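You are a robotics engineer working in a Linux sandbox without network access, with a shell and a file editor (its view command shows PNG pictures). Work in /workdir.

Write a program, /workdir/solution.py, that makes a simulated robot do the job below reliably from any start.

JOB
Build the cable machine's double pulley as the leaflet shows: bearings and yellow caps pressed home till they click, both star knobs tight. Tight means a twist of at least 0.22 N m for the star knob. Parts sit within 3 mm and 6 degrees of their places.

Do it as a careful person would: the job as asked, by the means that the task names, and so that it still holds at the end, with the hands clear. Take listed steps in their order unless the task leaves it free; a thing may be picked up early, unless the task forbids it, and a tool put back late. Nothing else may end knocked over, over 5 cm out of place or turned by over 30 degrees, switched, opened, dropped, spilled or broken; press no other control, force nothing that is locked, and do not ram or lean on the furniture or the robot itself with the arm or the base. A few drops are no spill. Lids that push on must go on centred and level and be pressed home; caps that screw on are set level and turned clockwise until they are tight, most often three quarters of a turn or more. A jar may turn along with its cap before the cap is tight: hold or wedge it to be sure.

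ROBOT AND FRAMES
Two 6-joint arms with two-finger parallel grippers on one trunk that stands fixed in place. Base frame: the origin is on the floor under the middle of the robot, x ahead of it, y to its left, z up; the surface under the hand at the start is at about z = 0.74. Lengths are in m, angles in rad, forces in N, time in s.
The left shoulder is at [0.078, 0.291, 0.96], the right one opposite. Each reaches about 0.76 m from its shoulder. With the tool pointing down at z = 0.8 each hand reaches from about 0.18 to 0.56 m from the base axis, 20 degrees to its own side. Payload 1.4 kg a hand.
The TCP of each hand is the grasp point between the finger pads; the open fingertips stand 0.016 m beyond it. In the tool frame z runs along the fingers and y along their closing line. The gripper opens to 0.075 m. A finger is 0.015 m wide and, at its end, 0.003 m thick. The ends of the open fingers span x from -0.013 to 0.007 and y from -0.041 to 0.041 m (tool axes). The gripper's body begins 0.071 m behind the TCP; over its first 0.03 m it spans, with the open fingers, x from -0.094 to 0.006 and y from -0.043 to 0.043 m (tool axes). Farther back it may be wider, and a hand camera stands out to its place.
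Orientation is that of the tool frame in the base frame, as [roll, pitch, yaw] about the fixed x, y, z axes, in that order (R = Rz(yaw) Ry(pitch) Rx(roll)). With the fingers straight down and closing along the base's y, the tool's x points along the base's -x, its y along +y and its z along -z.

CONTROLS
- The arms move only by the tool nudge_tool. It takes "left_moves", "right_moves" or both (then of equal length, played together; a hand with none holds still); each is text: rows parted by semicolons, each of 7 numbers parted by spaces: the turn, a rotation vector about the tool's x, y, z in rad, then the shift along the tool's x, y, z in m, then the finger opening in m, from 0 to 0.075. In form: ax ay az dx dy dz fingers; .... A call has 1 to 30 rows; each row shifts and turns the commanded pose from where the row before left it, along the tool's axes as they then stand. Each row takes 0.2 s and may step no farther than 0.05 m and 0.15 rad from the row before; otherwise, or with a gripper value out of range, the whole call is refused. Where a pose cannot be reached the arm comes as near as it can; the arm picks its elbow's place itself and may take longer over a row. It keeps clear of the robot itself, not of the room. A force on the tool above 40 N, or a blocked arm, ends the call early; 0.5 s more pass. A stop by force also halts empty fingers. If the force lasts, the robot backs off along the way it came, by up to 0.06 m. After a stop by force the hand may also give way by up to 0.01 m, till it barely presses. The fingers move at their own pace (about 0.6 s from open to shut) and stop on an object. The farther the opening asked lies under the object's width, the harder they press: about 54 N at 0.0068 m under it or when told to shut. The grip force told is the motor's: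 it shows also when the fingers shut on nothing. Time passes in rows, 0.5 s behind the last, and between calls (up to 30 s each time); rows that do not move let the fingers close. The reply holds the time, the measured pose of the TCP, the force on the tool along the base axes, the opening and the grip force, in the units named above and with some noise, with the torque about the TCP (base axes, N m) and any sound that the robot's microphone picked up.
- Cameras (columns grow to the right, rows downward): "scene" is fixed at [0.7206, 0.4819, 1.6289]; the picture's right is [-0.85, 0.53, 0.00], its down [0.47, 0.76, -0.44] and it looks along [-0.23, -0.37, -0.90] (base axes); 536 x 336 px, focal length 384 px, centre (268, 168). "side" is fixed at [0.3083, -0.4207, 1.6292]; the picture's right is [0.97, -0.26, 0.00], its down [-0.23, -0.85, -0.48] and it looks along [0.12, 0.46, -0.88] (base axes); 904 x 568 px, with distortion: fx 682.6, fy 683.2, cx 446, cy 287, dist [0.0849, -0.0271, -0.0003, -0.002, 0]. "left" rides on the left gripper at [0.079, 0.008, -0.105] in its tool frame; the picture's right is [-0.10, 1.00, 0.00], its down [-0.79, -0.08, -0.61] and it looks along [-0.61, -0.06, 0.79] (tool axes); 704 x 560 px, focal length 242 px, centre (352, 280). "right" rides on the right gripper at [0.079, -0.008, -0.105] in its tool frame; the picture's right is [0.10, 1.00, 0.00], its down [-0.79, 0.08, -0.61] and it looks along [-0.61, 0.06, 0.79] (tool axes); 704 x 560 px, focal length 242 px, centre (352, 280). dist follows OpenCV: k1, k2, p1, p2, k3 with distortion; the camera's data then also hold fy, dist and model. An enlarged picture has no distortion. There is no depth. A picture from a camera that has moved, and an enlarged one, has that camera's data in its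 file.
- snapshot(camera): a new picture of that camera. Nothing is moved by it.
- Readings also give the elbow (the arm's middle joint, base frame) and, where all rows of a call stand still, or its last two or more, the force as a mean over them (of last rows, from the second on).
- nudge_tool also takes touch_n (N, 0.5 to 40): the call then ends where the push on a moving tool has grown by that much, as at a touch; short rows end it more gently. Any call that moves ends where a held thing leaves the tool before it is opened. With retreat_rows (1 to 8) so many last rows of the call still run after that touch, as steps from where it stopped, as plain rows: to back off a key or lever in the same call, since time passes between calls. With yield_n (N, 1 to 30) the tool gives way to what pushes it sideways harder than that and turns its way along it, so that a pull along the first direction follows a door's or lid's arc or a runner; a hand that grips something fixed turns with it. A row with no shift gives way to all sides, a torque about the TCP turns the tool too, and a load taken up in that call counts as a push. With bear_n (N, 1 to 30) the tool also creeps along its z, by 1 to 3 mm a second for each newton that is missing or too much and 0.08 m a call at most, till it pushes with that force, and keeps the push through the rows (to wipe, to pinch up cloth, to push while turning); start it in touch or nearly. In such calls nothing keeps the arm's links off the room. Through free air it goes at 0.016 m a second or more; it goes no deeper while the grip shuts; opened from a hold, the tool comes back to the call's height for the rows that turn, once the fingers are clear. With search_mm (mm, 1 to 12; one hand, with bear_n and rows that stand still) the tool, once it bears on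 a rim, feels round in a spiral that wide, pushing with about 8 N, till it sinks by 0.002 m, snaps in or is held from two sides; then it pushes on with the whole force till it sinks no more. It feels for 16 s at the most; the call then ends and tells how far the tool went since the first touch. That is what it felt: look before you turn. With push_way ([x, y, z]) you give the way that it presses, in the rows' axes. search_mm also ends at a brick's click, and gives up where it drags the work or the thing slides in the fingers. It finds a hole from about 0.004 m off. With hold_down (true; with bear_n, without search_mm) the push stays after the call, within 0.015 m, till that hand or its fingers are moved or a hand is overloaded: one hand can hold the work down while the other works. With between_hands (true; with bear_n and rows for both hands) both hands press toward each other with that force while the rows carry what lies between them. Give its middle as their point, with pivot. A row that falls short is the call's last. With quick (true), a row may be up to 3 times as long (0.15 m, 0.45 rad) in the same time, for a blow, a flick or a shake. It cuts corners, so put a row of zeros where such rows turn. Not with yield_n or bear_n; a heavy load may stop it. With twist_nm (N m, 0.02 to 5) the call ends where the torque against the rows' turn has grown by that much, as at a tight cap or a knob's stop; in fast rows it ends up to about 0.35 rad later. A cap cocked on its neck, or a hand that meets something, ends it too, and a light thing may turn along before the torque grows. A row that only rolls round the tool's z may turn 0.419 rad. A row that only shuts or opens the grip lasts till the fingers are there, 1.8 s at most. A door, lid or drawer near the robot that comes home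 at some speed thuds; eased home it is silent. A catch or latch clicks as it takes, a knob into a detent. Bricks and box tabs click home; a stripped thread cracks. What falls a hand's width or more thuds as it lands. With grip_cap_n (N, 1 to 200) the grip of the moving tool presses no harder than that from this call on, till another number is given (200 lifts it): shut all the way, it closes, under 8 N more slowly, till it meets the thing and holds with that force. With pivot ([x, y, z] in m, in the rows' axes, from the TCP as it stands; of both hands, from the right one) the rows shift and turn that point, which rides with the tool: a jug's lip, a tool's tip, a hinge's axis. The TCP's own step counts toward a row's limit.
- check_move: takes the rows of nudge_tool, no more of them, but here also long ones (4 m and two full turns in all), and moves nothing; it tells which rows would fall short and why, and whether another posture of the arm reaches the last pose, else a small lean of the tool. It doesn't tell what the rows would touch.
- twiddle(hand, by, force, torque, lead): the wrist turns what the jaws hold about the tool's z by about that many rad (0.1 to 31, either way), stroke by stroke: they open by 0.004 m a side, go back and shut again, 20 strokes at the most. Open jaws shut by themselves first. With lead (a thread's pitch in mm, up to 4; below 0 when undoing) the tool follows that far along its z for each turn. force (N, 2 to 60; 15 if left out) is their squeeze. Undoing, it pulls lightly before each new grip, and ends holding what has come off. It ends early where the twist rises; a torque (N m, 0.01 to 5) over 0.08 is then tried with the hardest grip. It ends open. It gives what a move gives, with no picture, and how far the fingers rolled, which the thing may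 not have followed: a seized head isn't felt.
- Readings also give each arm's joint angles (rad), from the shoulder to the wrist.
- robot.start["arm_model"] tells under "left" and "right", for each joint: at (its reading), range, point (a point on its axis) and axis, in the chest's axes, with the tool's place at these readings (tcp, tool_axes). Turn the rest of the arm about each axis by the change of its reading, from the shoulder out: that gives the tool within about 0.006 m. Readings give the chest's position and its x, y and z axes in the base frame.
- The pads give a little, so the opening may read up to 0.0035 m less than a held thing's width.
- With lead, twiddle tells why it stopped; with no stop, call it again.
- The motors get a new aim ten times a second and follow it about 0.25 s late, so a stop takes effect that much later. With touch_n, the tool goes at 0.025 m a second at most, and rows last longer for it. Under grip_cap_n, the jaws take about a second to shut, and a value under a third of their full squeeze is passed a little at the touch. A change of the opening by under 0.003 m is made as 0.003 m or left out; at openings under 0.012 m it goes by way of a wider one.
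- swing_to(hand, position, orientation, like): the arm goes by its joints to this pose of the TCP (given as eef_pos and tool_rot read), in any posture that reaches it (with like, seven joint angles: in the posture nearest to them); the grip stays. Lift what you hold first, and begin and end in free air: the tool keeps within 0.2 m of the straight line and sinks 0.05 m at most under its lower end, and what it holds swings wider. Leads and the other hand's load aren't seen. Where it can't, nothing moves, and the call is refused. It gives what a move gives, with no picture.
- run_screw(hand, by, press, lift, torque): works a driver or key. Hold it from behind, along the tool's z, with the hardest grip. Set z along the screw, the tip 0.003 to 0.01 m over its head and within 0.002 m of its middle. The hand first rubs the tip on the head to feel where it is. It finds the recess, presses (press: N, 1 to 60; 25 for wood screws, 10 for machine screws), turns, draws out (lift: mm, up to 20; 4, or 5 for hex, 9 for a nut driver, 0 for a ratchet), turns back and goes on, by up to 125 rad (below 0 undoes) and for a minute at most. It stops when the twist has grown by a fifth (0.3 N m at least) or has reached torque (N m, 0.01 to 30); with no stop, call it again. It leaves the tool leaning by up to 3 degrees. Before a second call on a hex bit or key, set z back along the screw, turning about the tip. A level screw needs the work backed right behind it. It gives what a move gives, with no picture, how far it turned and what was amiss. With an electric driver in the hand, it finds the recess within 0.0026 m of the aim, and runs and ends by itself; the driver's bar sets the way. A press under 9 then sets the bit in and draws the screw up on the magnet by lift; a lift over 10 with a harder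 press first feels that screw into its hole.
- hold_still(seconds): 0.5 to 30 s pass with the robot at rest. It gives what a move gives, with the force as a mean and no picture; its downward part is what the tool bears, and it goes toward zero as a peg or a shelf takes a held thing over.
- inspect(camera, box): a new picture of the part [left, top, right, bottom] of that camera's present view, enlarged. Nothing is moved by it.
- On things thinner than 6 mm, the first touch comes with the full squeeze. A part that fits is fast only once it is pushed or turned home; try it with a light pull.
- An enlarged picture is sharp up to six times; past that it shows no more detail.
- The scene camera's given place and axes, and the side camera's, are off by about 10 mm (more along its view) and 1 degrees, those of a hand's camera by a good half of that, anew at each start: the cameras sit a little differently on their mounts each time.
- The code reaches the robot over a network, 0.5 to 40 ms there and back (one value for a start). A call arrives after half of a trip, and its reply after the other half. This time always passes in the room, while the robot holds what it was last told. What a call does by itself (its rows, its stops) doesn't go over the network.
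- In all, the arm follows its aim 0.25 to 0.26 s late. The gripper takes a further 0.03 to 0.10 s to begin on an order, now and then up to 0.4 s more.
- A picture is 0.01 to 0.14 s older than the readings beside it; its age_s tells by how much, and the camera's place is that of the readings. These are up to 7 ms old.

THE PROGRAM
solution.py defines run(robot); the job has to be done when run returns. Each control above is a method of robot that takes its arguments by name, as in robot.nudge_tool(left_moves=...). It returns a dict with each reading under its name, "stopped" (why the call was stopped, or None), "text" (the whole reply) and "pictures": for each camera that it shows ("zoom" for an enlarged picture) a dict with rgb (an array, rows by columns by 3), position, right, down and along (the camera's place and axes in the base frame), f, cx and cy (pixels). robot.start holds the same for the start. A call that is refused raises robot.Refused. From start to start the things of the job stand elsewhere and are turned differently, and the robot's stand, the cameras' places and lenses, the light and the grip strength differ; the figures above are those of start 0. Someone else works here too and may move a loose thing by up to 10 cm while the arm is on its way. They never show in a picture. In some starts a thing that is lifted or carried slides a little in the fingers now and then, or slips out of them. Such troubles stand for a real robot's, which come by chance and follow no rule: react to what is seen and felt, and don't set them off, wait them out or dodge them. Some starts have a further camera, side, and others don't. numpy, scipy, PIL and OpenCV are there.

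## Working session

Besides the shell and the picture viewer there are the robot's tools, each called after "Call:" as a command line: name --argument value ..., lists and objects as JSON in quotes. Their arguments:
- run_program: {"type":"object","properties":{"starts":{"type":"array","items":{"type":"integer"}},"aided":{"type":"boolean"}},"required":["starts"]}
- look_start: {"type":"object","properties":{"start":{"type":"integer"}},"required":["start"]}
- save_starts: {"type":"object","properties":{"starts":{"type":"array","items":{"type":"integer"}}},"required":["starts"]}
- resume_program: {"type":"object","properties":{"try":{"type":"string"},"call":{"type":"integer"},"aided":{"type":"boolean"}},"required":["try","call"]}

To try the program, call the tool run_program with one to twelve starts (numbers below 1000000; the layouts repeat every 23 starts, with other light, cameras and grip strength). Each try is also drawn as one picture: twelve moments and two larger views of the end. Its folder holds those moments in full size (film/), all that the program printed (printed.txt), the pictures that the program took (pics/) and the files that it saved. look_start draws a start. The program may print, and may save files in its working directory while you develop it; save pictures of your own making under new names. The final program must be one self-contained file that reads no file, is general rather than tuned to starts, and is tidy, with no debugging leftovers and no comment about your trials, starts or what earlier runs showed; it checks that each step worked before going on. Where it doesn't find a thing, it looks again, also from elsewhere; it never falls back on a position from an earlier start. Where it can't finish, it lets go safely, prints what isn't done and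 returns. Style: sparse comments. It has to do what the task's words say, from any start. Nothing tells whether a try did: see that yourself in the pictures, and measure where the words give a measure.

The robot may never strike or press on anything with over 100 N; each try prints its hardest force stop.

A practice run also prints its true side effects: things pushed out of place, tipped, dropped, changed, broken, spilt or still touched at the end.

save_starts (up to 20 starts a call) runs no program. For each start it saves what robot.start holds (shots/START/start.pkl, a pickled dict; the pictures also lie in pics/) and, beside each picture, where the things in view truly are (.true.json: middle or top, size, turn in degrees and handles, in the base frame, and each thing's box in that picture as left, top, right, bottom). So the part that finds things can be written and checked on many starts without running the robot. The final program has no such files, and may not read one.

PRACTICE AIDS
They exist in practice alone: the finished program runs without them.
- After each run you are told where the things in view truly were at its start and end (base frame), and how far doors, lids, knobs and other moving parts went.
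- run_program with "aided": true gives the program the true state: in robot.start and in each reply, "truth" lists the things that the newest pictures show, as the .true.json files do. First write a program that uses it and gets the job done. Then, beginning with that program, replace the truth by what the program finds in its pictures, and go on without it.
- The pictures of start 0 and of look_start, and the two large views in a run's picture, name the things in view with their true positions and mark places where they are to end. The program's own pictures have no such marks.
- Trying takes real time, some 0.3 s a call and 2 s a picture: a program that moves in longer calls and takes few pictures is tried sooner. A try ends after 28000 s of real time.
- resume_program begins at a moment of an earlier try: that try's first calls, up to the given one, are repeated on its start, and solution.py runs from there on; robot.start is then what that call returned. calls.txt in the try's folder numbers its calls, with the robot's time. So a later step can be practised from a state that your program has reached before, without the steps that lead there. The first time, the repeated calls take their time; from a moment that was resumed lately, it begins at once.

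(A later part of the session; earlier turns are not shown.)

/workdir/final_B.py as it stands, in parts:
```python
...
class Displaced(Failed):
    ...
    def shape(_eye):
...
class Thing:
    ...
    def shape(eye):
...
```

Call:
run_program --starts '[690,692,694,696,697,699,701,703,705,708,709,711]'

```text
start 690: the program ran to its end; ended at 2046 s after 1220 calls; force stops 0; side effects: none; picture: runs/043_start690/film.png
truly, at the start (base frame, m): axle plate middle [0.417, 0.072, 0.77], turned 5.0 degrees; axle spacer middle [0.66, 0.389, 0.744], turned 80.0 degrees; axle spacer middle [0.537, 0.415, 0.744], turned -82.0 degrees; cable sheave middle [0.378, 0.289, 0.749], turned 163.0 degrees; axle spacer middle [0.385, 0.161, 0.744], turned 104.0 degrees; axle spacer middle [0.57, 0.069, 0.744], turned 14.0 degrees; cable sheave middle [0.51, 0.176, 0.749], turned 15.0 degrees; guard sleeve middle [0.303, -0.021, 0.757], turned 18.0 degrees; guard sleeve middle [0.469, -0.016, 0.757], turned -133.0 degrees; guard sleeve middle [0.537, -0.251, 0.757], turned -175.0 degrees; cover plate middle [0.655, 0.116, 0.756], turned -94.0 degrees; ball bearing middle [0.623, 0.253, 0.744], turned -138.0 degrees; star knob middle [0.571, -0.136, 0.752], turned 52.0 degrees; ball bearing middle [0.565, 0.328, 0.744], turned 137.0 degrees; star knob middle [0.406, -0.257, 0.752], turned 115.0 degrees; post cap middle [0.614, -0.258, 0.747], turned -130.0 degrees
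truly, at the end (base frame, m): axle plate middle [0.366, 0.008, 0.77], turned -90.0 degrees; axle spacer middle [0.366, -0.033, 0.775], turned -13.0 degrees; axle spacer middle [0.365, 0.048, 0.749], turned 171.0 degrees; cable sheave middle [0.366, -0.033, 0.762], turned 63.0 degrees; axle spacer middle [0.366, -0.034, 0.749], turned 43.0 degrees; axle spacer middle [0.365, 0.049, 0.775], turned -45.0 degrees; cable sheave middle [0.365, 0.049, 0.762], turned -60.0 degrees; guard sleeve middle [0.367, -0.073, 0.762], turned -12.0 degrees; guard sleeve middle [0.366, 0.088, 0.762], turned -72.0 degrees; guard sleeve middle [0.366, 0.007, 0.762], turned -84.0 degrees; cover plate middle [0.366, 0.008, 0.782], turned -90.0 degrees; ball bearing middle [0.366, -0.033, 0.766], turned 132.0 degrees; star knob middle [0.366, 0.049, 0.796], turned 111.0 degrees; ball bearing middle [0.365, 0.049, 0.766], turned 47.0 degrees; star knob middle [0.366, -0.033, 0.796], turned 150.0 degrees; post cap middle [0.366, -0.073, 0.792], turned -41.0 degrees
The double pulley is built.

start 692: the program ran to its end; ended at 2840 s after 1601 calls; force stops 0; side effects: none; picture: runs/043_start692/film.png
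truly, at the start (base frame, m): axle plate middle [0.486, 0.064, 0.77], turned -86.0 degrees; axle spacer middle [0.567, 0.224, 0.744], turned -60.0 degrees; axle spacer middle [0.364, 0.057, 0.744], turned 26.0 degrees; cable sheave middle [0.563, 0.31, 0.749], turned 54.0 degrees; axle spacer middle [0.276, 0.228, 0.744], turned 97.0 degrees; axle spacer middle [0.49, 0.188, 0.744], turned 20.0 degrees; cable sheave middle [0.54, 0.462, 0.749], turned -61.0 degrees; guard sleeve middle [0.573, -0.107, 0.757], turned -168.0 degrees; guard sleeve middle [0.381, -0.185, 0.757], turned 97.0 degrees; guard sleeve middle [0.622, -0.207, 0.757], turned 51.0 degrees; cover plate middle [0.646, 0.083, 0.756], turned -92.0 degrees; ball bearing middle [0.379, 0.138, 0.744], turned 17.0 degrees; star knob middle [0.349, -0.009, 0.752], turned -15.0 degrees; ball bearing middle [0.648, 0.268, 0.744], turned 4.0 degrees; star knob middle [0.645, -0.275, 0.752], turned -174.0 degrees; post cap middle [0.671, -0.151, 0.747], turned -162.0 degrees
truly, at the end (base frame, m): axle plate middle [0.251, 0.071, 0.77], turned -112.0 degrees; axle spacer middle [0.236, 0.032, 0.775], turned -156.0 degrees; axle spacer middle [0.268, 0.109, 0.749], turned 34.0 degrees; cable sheave middle [0.267, 0.109, 0.762], turned -59.0 degrees; axle spacer middle [0.268, 0.108, 0.775], turned 90.0 degrees; axle spacer middle [0.235, 0.032, 0.749], turned -78.0 degrees; cable sheave middle [0.236, 0.032, 0.762], turned 172.0 degrees; guard sleeve middle [0.251, 0.07, 0.762], turned -116.0 degrees; guard sleeve middle [0.282, 0.146, 0.762], turned 149.0 degrees; guard sleeve middle [0.221, -0.004, 0.762], turned 104.0 degrees; cover plate middle [0.251, 0.07, 0.782], turned 68.0 degrees; ball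 bearing middle [0.267, 0.109, 0.766], turned 24.0 degrees; star knob middle [0.267, 0.108, 0.796], turned -7.0 degrees; ball bearing middle [0.236, 0.032, 0.766], turned -108.0 degrees; star knob middle [0.236, 0.033, 0.796], turned -85.0 degrees; post cap middle [0.671, -0.151, 0.747], turned -162.0 degrees
Setback: the axle plate is not seen
Setback: no cap can be fetched
Setback: no cap can be fetched
Setback: no cap can be fetched
Setback: no cap can be fetched
Setback: no cap can be fetched
Setback: no cap can be fetched
Setback: no cap can be fetched
Setback: no cap can be fetched
Not mounted: 1 x cap

start 694: the program ran to its end; ended at 2361 s after 1393 calls; force stops 0; side effects: none; picture: runs/043_start694/film.png
truly, at the start (base frame, m): axle plate middle [0.512, 0.108, 0.77], turned -86.0 degrees; axle spacer middle [0.677, 0.177, 0.744], turned -179.0 degrees; axle spacer middle [0.599, 0.189, 0.744], turned 139.0 degrees; cable sheave middle [0.354, 0.441, 0.749], turned 157.0 degrees; axle spacer middle [0.419, 0.322, 0.744], turned 64.0 degrees; axle spacer middle [0.368, 0.206, 0.744], turned -145.0 degrees; cable sheave middle [0.613, 0.269, 0.749], turned -61.0 degrees; guard sleeve middle [0.469, 0.248, 0.757], turned 134.0 degrees; guard sleeve middle [0.555, -0.249, 0.757], turned -76.0 degrees; guard sleeve middle [0.721, -0.076, 0.757], turned 123.0 degrees; cover plate middle [0.598, 0.058, 0.756], turned -88.0 degrees; ball bearing middle [0.577, 0.378, 0.744], turned -101.0 degrees; star knob middle [0.605, -0.085, 0.752], turned -26.0 degrees; ball bearing middle [0.651, 0.42, 0.744], turned -49.0 degrees; star knob middle [0.416, 0.129, 0.752], turned 144.0 degrees; post cap middle [0.474, -0.239, 0.747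], turned 153.0 degrees
truly, at the end (base frame, m): axle plate middle [0.288, 0.005, 0.77], turned -106.0 degrees; axle spacer middle [0.277, -0.035, 0.775], turned 75.0 degrees; axle spacer middle [0.277, -0.035, 0.749], turned 48.0 degrees; cable sheave middle [0.277, -0.035, 0.762], turned 21.0 degrees; axle spacer middle [0.298, 0.044, 0.775], turned -46.0 degrees; axle spacer middle [0.299, 0.044, 0.749], turned 122.0 degrees; cable sheave middle [0.299, 0.045, 0.762], turned -168.0 degrees; guard sleeve middle [0.288, 0.005, 0.762], turned 29.0 degrees; guard sleeve middle [0.31, 0.082, 0.762], turned -2.0 degrees; guard sleeve middle [0.266, -0.074, 0.762], turned -177.0 degrees; cover plate middle [0.289, 0.004, 0.782], turned -106.0 degrees; ball bearing middle [0.299, 0.045, 0.766], turned 138.0 degrees; star knob middle [0.277, -0.035, 0.796], turned 12.0 degrees; ball bearing middle [0.277, -0.035, 0.766], turned -168.0 degrees; star knob middle [0.299, 0.044, 0.796], turned 155.0 degrees; post cap middle [0.288, 0.005, 0.792], turned -148.0 degrees
Setback: the spacer is not where it was
The double pulley is built.

start 696: the program ran to its end; ended at 2346 s after 1364 calls; force stops 0; side effects: none; picture: runs/043_start696/film.png
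truly, at the start (base frame, m): axle plate middle [0.442, 0.066, 0.77], turned 165.0 degrees; axle spacer middle [0.542, 0.253, 0.744], turned -9.0 degrees; axle spacer middle [0.453, 0.234, 0.744], turned -53.0 degrees; cable sheave middle [0.635, 0.346, 0.749], turned 7.0 degrees; axle spacer middle [0.601, 0.1, 0.744], turned 30.0 degrees; axle spacer middle [0.424, 0.297, 0.744], turned 73.0 degrees; cable sheave middle [0.539, 0.434, 0.749], turned -153.0 degrees; guard sleeve middle [0.52, -0.242, 0.757], turned 171.0 degrees; guard sleeve middle [0.42, -0.303, 0.757], turned 168.0 degrees; guard sleeve middle [0.673, -0.189, 0.757], turned -46.0 degrees; cover plate middle [0.663, 0.175, 0.756], turned -91.0 degrees; ball bearing middle [0.38, 0.323, 0.744], turned -93.0 degrees; star knob middle [0.289, -0.012, 0.752], turned -175.0 degrees; ball bearing middle [0.573, 0.162, 0.744], turned 150.0 degrees; star knob middle [0.664, -0.072, 0.752], turned 10.0 degrees; post cap middle [0.381, -0.078, 0.747], turned 99.0 degrees
truly, at the end (base frame, m): axle plate middle [0.336, 0.057, 0.77], turned 120.0 degrees; axle spacer middle [0.316, 0.092, 0.749], turned -71.0 degrees; axle spacer middle [0.357, 0.022, 0.749], turned -113.0 degrees; cable sheave middle [0.357, 0.022, 0.762], turned -68.0 degrees; axle spacer middle [0.357, 0.022, 0.775], turned -14.0 degrees; axle spacer middle [0.316, 0.093, 0.775], turned 14.0 degrees; cable sheave middle [0.315, 0.093, 0.762], turned 134.0 degrees; guard sleeve middle [0.336, 0.057, 0.762], turned -69.0 degrees; guard sleeve middle [0.295, 0.127, 0.762], turned -70.0 degrees; guard sleeve middle [0.377, -0.013, 0.762], turned 76.0 degrees; cover plate middle [0.336, 0.057, 0.782], turned 121.0 degrees; ball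 bearing middle [0.357, 0.022, 0.766], turned -166.0 degrees; star knob middle [0.315, 0.093, 0.796], turned -119.0 degrees; ball bearing middle [0.315, 0.093, 0.766], turned 112.0 degrees; star knob middle [0.357, 0.022, 0.796], turned 74.0 degrees; post cap middle [0.295, 0.127, 0.792], turned 85.0 degrees
Setback: stopped in row 9 (left hand): the held thing left the tool; the commanded pose is now the measured one
Setback: the cover plate is not where it was
Setback: stopped in row 5 (right hand): the held thing left the tool; the commanded pose is now the measured one
The double pulley is built.

start 697: the program ran to its end; ended at 2786 s after 1579 calls; force stops 0; side effects: none; picture: runs/043_start697/film.png
truly, at the start (base frame, m): axle plate middle [0.559, 0.056, 0.77], turned -93.0 degrees; axle spacer middle [0.669, 0.283, 0.744], turned -79.0 degrees; axle spacer middle [0.461, 0.188, 0.744], turned -139.0 degrees; cable sheave middle [0.445, 0.286, 0.749], turned 146.0 degrees; axle spacer middle [0.388, 0.043, 0.744], turned 172.0 degrees; axle spacer middle [0.564, 0.207, 0.744], turned 150.0 degrees; cable sheave middle [0.748, 0.314, 0.749], turned 112.0 degrees; guard sleeve middle [0.499, -0.049, 0.757], turned -74.0 degrees; guard sleeve middle [0.515, -0.327, 0.757], turned -159.0 degrees; guard sleeve middle [0.657, -0.326, 0.757], turned 35.0 degrees; cover plate middle [0.682, 0.149, 0.756], turned -92.0 degrees; ball bearing middle [0.567, 0.487, 0.744], turned 119.0 degrees; star knob middle [0.48, 0.076, 0.752], turned 100.0 degrees; ball bearing middle [0.505, 0.41, 0.744], turned -130.0 degrees; star knob middle [0.471, -0.214, 0.752], turned -86.0 degrees; post cap middle [0.476, -0.263, 0.747], turned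 8.0 degrees
truly, at the end (base frame, m): axle plate middle [0.335, 0.008, 0.77], turned -63.0 degrees; axle spacer middle [0.355, -0.029, 0.775], turned -140.0 degrees; axle spacer middle [0.317, 0.044, 0.749], turned 173.0 degrees; cable sheave middle [0.316, 0.044, 0.762], turned 83.0 degrees; axle spacer middle [0.317, 0.044, 0.775], turned 140.0 degrees; axle spacer middle [0.355, -0.029, 0.749], turned 103.0 degrees; cable sheave middle [0.355, -0.028, 0.762], turned 56.0 degrees; guard sleeve middle [0.298, 0.079, 0.762], turned -106.0 degrees; guard sleeve middle [0.335, 0.007, 0.762], turned -42.0 degrees; guard sleeve middle [0.373, -0.064, 0.762], turned 154.0 degrees; cover plate middle [0.335, 0.008, 0.782], turned 117.0 degrees; ball bearing middle [0.355, -0.028, 0.766], turned 27.0 degrees; star knob middle [0.317, 0.044, 0.796], turned 42.0 degrees; ball bearing middle [0.316, 0.044, 0.766], turned 153.0 degrees; star knob middle [0.354, -0.028, 0.796], turned 26.0 degrees; post cap middle [0.476, -0.263, 0.747], turned 8.0 degrees
Setback: the sheave is not between the fingers
Setback: the cap has not clicked home
Setback: the cap has not clicked home
Setback: the cap has not clicked home
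Setback: the cap has not clicked home
Setback: the cap has not clicked home
Setback: the cap has not clicked home
Setback: the cap has not clicked home
Setback: the cap has not clicked home
Not mounted: 2 x cap

start 699: the program ran to its end; ended at 2235 s after 1325 calls; force stops 0; side effects: none; picture: runs/043_start699/film.png
truly, at the start (base frame, m): axle plate middle [0.343, 0.125, 0.77], turned 110.0 degrees; axle spacer middle [0.462, 0.281, 0.744], turned 46.0 degrees; axle spacer middle [0.363, 0.475, 0.744], turned 114.0 degrees; cable sheave middle [0.494, 0.553, 0.749], turned -16.0 degrees; axle spacer middle [0.397, 0.346, 0.744], turned -28.0 degrees; axle spacer middle [0.436, 0.157, 0.744], turned -127.0 degrees; cable sheave middle [0.538, 0.412, 0.749], turned -77.0 degrees; guard sleeve middle [0.657, -0.253, 0.757], turned -72.0 degrees; guard sleeve middle [0.517, 0.127, 0.757], turned 77.0 degrees; guard sleeve middle [0.485, -0.085, 0.757], turned -150.0 degrees; cover plate middle [0.633, 0.24, 0.756], turned -88.0 degrees; ball bearing middle [0.633, 0.407, 0.744], turned -13.0 degrees; star knob middle [0.616, -0.108, 0.752], turned -35.0 degrees; ball bearing middle [0.529, 0.171, 0.744], turned 86.0 degrees; star knob middle [0.454, 0.037, 0.752], turned -49.0 degrees; post cap middle [0.636, 0.084, 0.747], turned 58.0 degrees
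truly, at the end (base frame, m): axle plate middle [0.311, 0.001, 0.77], turned 74.0 degrees; axle spacer middle [0.299, -0.039, 0.749], turned -61.0 degrees; axle spacer middle [0.322, 0.041, 0.749], turned -28.0 degrees; cable sheave middle [0.322, 0.04, 0.762], turned -152.0 degrees; axle spacer middle [0.299, -0.039, 0.775], turned -149.0 degrees; axle spacer middle [0.322, 0.04, 0.775], turned 141.0 degrees; cable sheave middle [0.299, -0.038, 0.762], turned 163.0 degrees; guard sleeve middle [0.288, -0.077, 0.762], turned 1.0 degrees; guard sleeve middle [0.31, 0.001, 0.762], turned -14.0 degrees; guard sleeve middle [0.333, 0.078, 0.762], turned -106.0 degrees; cover plate middle [0.31, 0.001, 0.782], turned 74.0 degrees; ball bearing middle [0.299, -0.038, 0.766], turned -125.0 degrees; star knob middle [0.299, -0.038, 0.796], turned 28.0 degrees; ball bearing middle [0.322, 0.04, 0.766], turned -69.0 degrees; star knob middle [0.322, 0.04, 0.796], turned -46.0 degrees; post cap middle [0.288, -0.077, 0.792], turned -34.0 degrees
The double pulley is built.

start 701: the program ran to its end; ended at 2249 s after 1346 calls; force stops 0; side effects: none; picture: runs/043_start701/film.png
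truly, at the start (base frame, m): axle plate middle [0.498, -0.031, 0.77], turned -87.0 degrees; axle spacer middle [0.406, 0.113, 0.744], turned 8.0 degrees; axle spacer middle [0.417, 0.052, 0.744], turned -109.0 degrees; cable sheave middle [0.631, 0.166, 0.749], turned 53.0 degrees; axle spacer middle [0.661, 0.038, 0.744], turned 163.0 degrees; axle spacer middle [0.348, -0.072, 0.744], turned -123.0 degrees; cable sheave middle [0.446, 0.314, 0.749], turned 38.0 degrees; guard sleeve middle [0.435, -0.478, 0.757], turned -66.0 degrees; guard sleeve middle [0.653, -0.056, 0.757], turned -173.0 degrees; guard sleeve middle [0.426, -0.196, 0.757], turned 176.0 degrees; cover plate middle [0.582, -0.034, 0.756], turned -95.0 degrees; ball bearing middle [0.535, 0.255, 0.744], turned 36.0 degrees; star knob middle [0.541, -0.273, 0.752], turned 135.0 degrees; ball bearing middle [0.426, -0.063, 0.744], turned -32.0 degrees; star knob middle [0.455, -0.334, 0.752], turned -92.0 degrees; post cap middle [0.616, -0.225, 0.747], turned 65.0 degrees
truly, at the end (base frame, m): axle plate middle [0.271, -0.011, 0.77], turned -102.0 degrees; axle spacer middle [0.28, 0.029, 0.775], turned -66.0 degrees; axle spacer middle [0.28, 0.029, 0.749], turned -77.0 degrees; cable sheave middle [0.262, -0.051, 0.762], turned -20.0 degrees; axle spacer middle [0.263, -0.051, 0.775], turned 75.0 degrees; axle spacer middle [0.263, -0.051, 0.749], turned -90.0 degrees; cable sheave middle [0.28, 0.029, 0.762], turned -65.0 degrees; guard sleeve middle [0.271, -0.012, 0.762], turned 40.0 degrees; guard sleeve middle [0.254, -0.091, 0.762], turned -111.0 degrees; guard sleeve middle [0.288, 0.068, 0.762], turned -124.0 degrees; cover plate middle [0.271, -0.01, 0.782], turned -102.0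 degrees; ball bearing middle [0.262, -0.051, 0.766], turned -67.0 degrees; star knob middle [0.262, -0.051, 0.796], turned -161.0 degrees; ball bearing middle [0.28, 0.029, 0.766], turned 14.0 degrees; star knob middle [0.28, 0.029, 0.796], turned -21.0 degrees; post cap middle [0.254, -0.09, 0.792], turned 127.0 degrees
The double pulley is built.

start 703: the program ran to its end; ended at 2266 s after 1313 calls; force stops 0; side effects: none; picture: runs/043_start703/film.png
truly, at the start (base frame, m): axle plate middle [0.502, 0.08, 0.77], turned -75.0 degrees; axle spacer middle [0.589, 0.144, 0.744], turned 76.0 degrees; axle spacer middle [0.448, 0.209, 0.744], turned -160.0 degrees; cable sheave middle [0.635, 0.207, 0.749], turned 72.0 degrees; axle spacer middle [0.297, 0.185, 0.744], turned -96.0 degrees; axle spacer middle [0.35, 0.228, 0.744], turned 64.0 degrees; cable sheave middle [0.525, 0.287, 0.749], turned -71.0 degrees; guard sleeve middle [0.413, 0.037, 0.757], turned -101.0 degrees; guard sleeve middle [0.368, 0.034, 0.757], turned -105.0 degrees; guard sleeve middle [0.495, -0.162, 0.757], turned -101.0 degrees; cover plate middle [0.612, 0.014, 0.756], turned -97.0 degrees; ball bearing middle [0.55, 0.412, 0.744], turned -72.0 degrees; star knob middle [0.442, -0.237, 0.752], turned -17.0 degrees; ball bearing middle [0.495, 0.372, 0.744], turned -73.0 degrees; star knob middle [0.648, -0.399, 0.752], turned -174.0 degrees; post cap middle [0.323, -0.02, 0.747], turned 41.0 degrees
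truly, at the end (base frame, m): axle plate middle [0.259, -0.007, 0.77], turned -91.0 degrees; axle spacer middle [0.258, -0.048, 0.775], turned -16.0 degrees; axle spacer middle [0.258, -0.048, 0.749], turned 123.0 degrees; cable sheave middle [0.258, -0.048, 0.762], turned 11.0 degrees; axle spacer middle [0.261, 0.034, 0.775], turned -68.0 degrees; axle spacer middle [0.26, 0.034, 0.749], turned -14.0 degrees; cable sheave middle [0.26, 0.035, 0.762], turned -163.0 degrees; guard sleeve middle [0.262, 0.074, 0.762], turned -57.0 degrees; guard sleeve middle [0.257, -0.087, 0.762], turned -151.0 degrees; cover plate middle [0.26, -0.006, 0.782], turned -91.0 degrees; ball bearing middle [0.26, 0.035, 0.766], turned -177.0 degrees; star knob middle [0.26, 0.034, 0.796], turned 54.0 degrees; ball bearing middle [0.258, -0.048, 0.766], turned -178.0 degrees; star knob middle [0.258, -0.048, 0.796], turned -90.0 degrees; post cap middle [0.257, -0.088, 0.792], turned 18.0 degrees; post cap middle [0.261, 0.074, 0.792], turned 118.0 degrees
Setback: the right arm does not reach
The double pulley is built.

start 705: the program ran to its end; ended at 2277 s after 1321 calls; force stops 0; side effects: none; picture: runs/043_start705/film.png
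truly, at the start (base frame, m): axle plate middle [0.518, -0.033, 0.77], turned -87.0 degrees; axle spacer middle [0.37, 0.188, 0.744], turned -41.0 degrees; axle spacer middle [0.455, -0.211, 0.744], turned -51.0 degrees; cable sheave middle [0.347, 0.065, 0.749], turned -95.0 degrees; axle spacer middle [0.352, 0.272, 0.744], turned 6.0 degrees; axle spacer middle [0.493, 0.097, 0.744], turned -127.0 degrees; cable sheave middle [0.556, 0.197, 0.749], turned 177.0 degrees; guard sleeve middle [0.451, -0.253, 0.757], turned -41.0 degrees; guard sleeve middle [0.556, -0.188, 0.757], turned -22.0 degrees; guard sleeve middle [0.37, -0.325, 0.757], turned 125.0 degrees; cover plate middle [0.623, 0.051, 0.756], turned -78.0 degrees; ball bearing middle [0.667, -0.137, 0.744], turned 84.0 degrees; star knob middle [0.368, -0.024, 0.752], turned 106.0 degrees; ball bearing middle [0.471, 0.249, 0.744], turned -55.0 degrees; star knob middle [0.526, -0.306, 0.752], turned -47.0 degrees; post cap middle [0.622, -0.315, 0.747], turned -122.0 degrees
truly, at the end (base frame, m): axle plate middle [0.288, -0.027, 0.77], turned -78.0 degrees; axle spacer middle [0.28, 0.013, 0.749], turned -106.0 degrees; axle spacer middle [0.297, -0.067, 0.775], turned -8.0 degrees; cable sheave middle [0.297, -0.067, 0.762], turned -157.0 degrees; axle spacer middle [0.297, -0.068, 0.749], turned -71.0 degrees; axle spacer middle [0.28, 0.013, 0.775], turned -175.0 degrees; cable sheave middle [0.279, 0.013, 0.762], turned 114.0 degrees; guard sleeve middle [0.271, 0.052, 0.762], turned 61.0 degrees; guard sleeve middle [0.288, -0.028, 0.762], turned 65.0 degrees; guard sleeve middle [0.305, -0.107, 0.762], turned -133.0 degrees; cover plate middle [0.289, -0.027, 0.782], turned -78.0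 degrees; ball bearing middle [0.297, -0.067, 0.766], turned -170.0 degrees; star knob middle [0.297, -0.067, 0.796], turned 147.0 degrees; ball bearing middle [0.279, 0.013, 0.766], turned -128.0 degrees; star knob middle [0.28, 0.013, 0.796], turned 61.0 degrees; post cap middle [0.288, -0.027, 0.792], turned -17.0 degrees
Setback: the cap is not where it was
The double pulley is built.

start 708: the program ran to its end; ended at 2400 s after 1368 calls; force stops 0; side effects: none; picture: runs/043_start708/film.png
truly, at the start (base frame, m): axle plate middle [0.532, 0.172, 0.77], turned 178.0 degrees; axle spacer middle [0.687, 0.262, 0.744], turned 4.0 degrees; axle spacer middle [0.617, 0.374, 0.744], turned -26.0 degrees; cable sheave middle [0.552, 0.273, 0.749], turned -173.0 degrees; axle spacer middle [0.511, 0.367, 0.744], turned 174.0 degrees; axle spacer middle [0.671, 0.346, 0.744], turned 179.0 degrees; cable sheave middle [0.339, 0.314, 0.749], turned 161.0 degrees; guard sleeve middle [0.556, 0.083, 0.757], turned -178.0 degrees; guard sleeve middle [0.428, -0.23, 0.757], turned -7.0 degrees; guard sleeve middle [0.424, -0.153, 0.757], turned -96.0 degrees; cover plate middle [0.673, 0.02, 0.756], turned -90.0 degrees; ball bearing middle [0.529, -0.198, 0.744], turned 69.0 degrees; star knob middle [0.505, -0.269, 0.752], turned 128.0 degrees; ball bearing middle [0.489, 0.055, 0.744], turned -106.0 degrees; star knob middle [0.591, 0.024, 0.752], turned -62.0 degrees; post cap middle [0.603, -0.067, 0.747], turned -38.0 degrees
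truly, at the end (base frame, m): axle plate middle [0.309, 0.003, 0.77], turned 76.0 degrees; axle spacer middle [0.319, 0.043, 0.775], turned -99.0 degrees; axle spacer middle [0.299, -0.037, 0.749], turned -113.0 degrees; cable sheave middle [0.319, 0.043, 0.762], turned 83.0 degrees; axle spacer middle [0.319, 0.042, 0.749], turned 56.0 degrees; axle spacer middle [0.299, -0.037, 0.775], turned 76.0 degrees; cable sheave middle [0.298, -0.037, 0.762], turned 56.0 degrees; guard sleeve middle [0.29, -0.076, 0.762], turned 108.0 degrees; guard sleeve middle [0.328, 0.081, 0.762], turned 54.0 degrees; guard sleeve middle [0.31, 0.003, 0.762], turned -35.0 degrees; cover plate middle [0.308, 0.002, 0.782], turned -104.0 degrees; ball bearing middle [0.319, 0.043, 0.766], turned 130.0 degrees; star knob middle [0.319, 0.043, 0.796], turned -127.0 degrees; ball bearing middle [0.298, -0.037, 0.766], turned -61.0 degrees; star knob middle [0.299, -0.037, 0.796], turned 180.0 degrees; post cap middle [0.289, -0.076, 0.792], turned 23.0 degrees
Setback: the sheave is not where it was
Setback: stopped in row 5 (left hand): the held thing left the tool; the commanded pose is now the measured one
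The double pulley is built.

start 709: the program ran to its end; ended at 2071 s after 1198 calls; force stops 0; side effects: none; picture: runs/043_start709/film.png
truly, at the start (base frame, m): axle plate middle [0.5, 0.086, 0.77], turned -88.0 degrees; axle spacer middle [0.483, 0.223, 0.744], turned -102.0 degrees; axle spacer middle [0.421, -0.043, 0.744], turned 73.0 degrees; cable sheave middle [0.388, 0.155, 0.749], turned -160.0 degrees; axle spacer middle [0.298, 0.203, 0.744], turned -91.0 degrees; axle spacer middle [0.615, 0.257, 0.744], turned -89.0 degrees; cable sheave middle [0.444, 0.48, 0.749], turned -160.0 degrees; guard sleeve middle [0.546, -0.277, 0.757], turned -58.0 degrees; guard sleeve middle [0.647, -0.067, 0.757], turned -163.0 degrees; guard sleeve middle [0.464, -0.077, 0.757], turned -51.0 degrees; cover plate middle [0.603, 0.122, 0.756], turned -107.0 degrees; ball bearing middle [0.4, 0.063, 0.744], turned -106.0 degrees; star knob middle [0.585, -0.133, 0.752], turned -88.0 degrees; ball bearing middle [0.323, 0.271, 0.744], turned -170.0 degrees; star knob middle [0.457, -0.249, 0.752], turned 41.0 degrees; post cap middle [0.423, -0.115, 0.747], turned -150.0 degrees
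truly, at the end (base frame, m): axle plate middle [0.318, -0.075, 0.77], turned -106.0 degrees; axle spacer middle [0.306, -0.115, 0.749], turned 167.0 degrees; axle spacer middle [0.329, -0.037, 0.749], turned 12.0 degrees; cable sheave middle [0.33, -0.036, 0.762], turned 125.0 degrees; axle spacer middle [0.33, -0.036, 0.775], turned -76.0 degrees; axle spacer middle [0.306, -0.115, 0.775], turned 165.0 degrees; cable sheave middle [0.306, -0.115, 0.762], turned 64.0 degrees; guard sleeve middle [0.34, 0.002, 0.762], turned 16.0 degrees; guard sleeve middle [0.295, -0.154, 0.762], turned -104.0 degrees; guard sleeve middle [0.317, -0.076, 0.762], turned -7.0 degrees; cover plate middle [0.318, -0.076, 0.782], turned 74.0 degrees; ball bearing middle [0.33, -0.036, 0.766], turned -165.0 degrees; star knob middle [0.306, -0.115, 0.796], turned -17.0 degrees; ball bearing middle [0.306, -0.115, 0.766], turned 130.0 degrees; star knob middle [0.329, -0.036, 0.796], turned 61.0 degrees; post cap middle [0.341, 0.002, 0.792], turned -105.0 degrees
The double pulley is built.

start 711: the program ran to its end; ended at 2563 s after 1500 calls; force stops 0; side effects: none; picture: runs/043_start711/film.png
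truly, at the start (base frame, m): axle plate middle [0.494, 0.07, 0.77], turned -88.0 degrees; axle spacer middle [0.391, 0.219, 0.744], turned -82.0 degrees; axle spacer middle [0.681, 0.267, 0.744], turned -145.0 degrees; cable sheave middle [0.476, 0.34, 0.749], turned -88.0 degrees; axle spacer middle [0.709, 0.405, 0.744], turned 172.0 degrees; axle spacer middle [0.411, 0.317, 0.744], turned 68.0 degrees; cable sheave middle [0.469, 0.245, 0.749], turned 67.0 degrees; guard sleeve middle [0.679, 0.026, 0.757], turned -32.0 degrees; guard sleeve middle [0.363, -0.005, 0.757], turned 18.0 degrees; guard sleeve middle [0.427, -0.195, 0.757], turned 61.0 degrees; cover plate middle [0.602, 0.083, 0.756], turned -91.0 degrees; ball bearing middle [0.597, -0.045, 0.744], turned -1.0 degrees; star knob middle [0.282, -0.032, 0.752], turned 69.0 degrees; ball bearing middle [0.363, 0.062, 0.744], turned 36.0 degrees; star knob middle [0.491, -0.233, 0.752], turned 179.0 degrees; post cap middle [0.56, -0.166, 0.747], turned 161.0 degrees
truly, at the end (base frame, m): axle plate middle [0.434, 0.002, 0.77], turned -114.0 degrees; axle spacer middle [0.45, 0.04, 0.749], turned 173.0 degrees; axle spacer middle [0.45, 0.04, 0.775], turned 106.0 degrees; cable sheave middle [0.45, 0.04, 0.762], turned 160.0 degrees; axle spacer middle [0.418, -0.035, 0.775], turned 73.0 degrees; axle spacer middle [0.417, -0.035, 0.749], turned -44.0 degrees; cable sheave middle [0.417, -0.035, 0.762], turned -35.0 degrees; guard sleeve middle [0.401, -0.072, 0.762], turned -124.0 degrees; guard sleeve middle [0.466, 0.077, 0.762], turned 42.0 degrees; guard sleeve middle [0.433, 0.003, 0.762], turned 112.0 degrees; cover plate middle [0.434, 0.003, 0.782], turned 67.0 degrees; ball bearing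 middle [0.417, -0.035, 0.766], turned 39.0 degrees; star knob middle [0.417, -0.035, 0.796], turned 33.0 degrees; ball bearing middle [0.45, 0.04, 0.766], turned 42.0 degrees; star knob middle [0.45, 0.04, 0.796], turned 169.0 degrees; post cap middle [0.466, 0.077, 0.792], turned -146.0 degrees
Setback: the right arm does not reach
The double pulley is built.
```

```bash
cd /workdir/runs; ls 043_start697/pics/*.png | tail -130 | xargs -n1 basename | tr '\n' ' ' | cut -c1-1500; echo; ls 043_start697/pics | wc -l; python3 - <<'E'
import cv2,numpy as np,glob
ims=[]
for s in (692,697):
    im=cv2.imread(f'/workdir/runs/043_start{s}/film.png');print(im.shape);h=im.shape[0]
    ims.append(cv2.resize(im[int(h*.58):],None,fx=.8,fy=.8))
w=min(i.shape[1] for i in ims)
cv2.imwrite('/tmp/a.png',np.vstack([i[:,:w] for i in ims]))
E
```

```text
1635_zoom.png 1637_zoom.png 163_zoom.png 1650_zoom.png 173_zoom.png 177_zoom.png 180_zoom.png 182_zoom.png 196_zoom.png 197_zoom.png 198_zoom.png 199_zoom.png 200_zoom.png 201_zoom.png 202_zoom.png 203_zoom.png 204_zoom.png 208_zoom.png 212_zoom.png 216_zoom.png 218_zoom.png 220_zoom.png 238_zoom.png 240_zoom.png 253_zoom.png 255_zoom.png 256_zoom.png 258_zoom.png 272_zoom.png 275_zoom.png 277_zoom.png 283_zoom.png 286_zoom.png 287_zoom.png 289_zoom.png 306_zoom.png 308_zoom.png 324_zoom.png 327_zoom.png 329_zoom.png 345_zoom.png 347_zoom.png 348_zoom.png 350_zoom.png 367_zoom.png 369_zoom.png 377_zoom.png 380_zoom.png 382_zoom.png 388_zoom.png 390_zoom.png 391_zoom.png 393_zoom.png 416_zoom.png 420_zoom.png 422_zoom.png 443_zoom.png 445_zoom.png 452_zoom.png 454_zoom.png 455_zoom.png 457_zoom.png 464_zoom.png 475_zoom.png 478_zoom.png 480_zoom.png 492_zoom.png 494_zoom.png 495_zoom.png 497_zoom.png 508_zoom.png 514_zoom.png 515_zoom.png 518_zoom.png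 521_zoom.png 524_zoom.png 527_zoom.png 529_zoom.png 535_zoom.png 538_zoom.png 539_zoom.png 541_zoom.png 547_zoom.png 555_zoom.png 566_zoom.png 571_zoom.png 573_zoom.png 590_zoom.png 592_zoom.png 602_zoom.png 604_zoom.png 605_zoom.png 607_zoom.png 619_zoom.png 626_zoom.png 629_zoom.png 631_zoom.png 633_zoom.png 646_zoom.png 664_zoom.png 666_zoom.png 674_zoom.png 677_zoom.png 678_zoom.png 681_zoom.png 698_zoom.png 701_zoom.png 703_zoom.png 710_zoom.png 712_zoom.png 713_zoom.png 715_zoom.png 731_zoom.png 735_zoom.png 752_zoom.png 76

622
(1000, 1280, 3)
(1000, 1280, 3)
```

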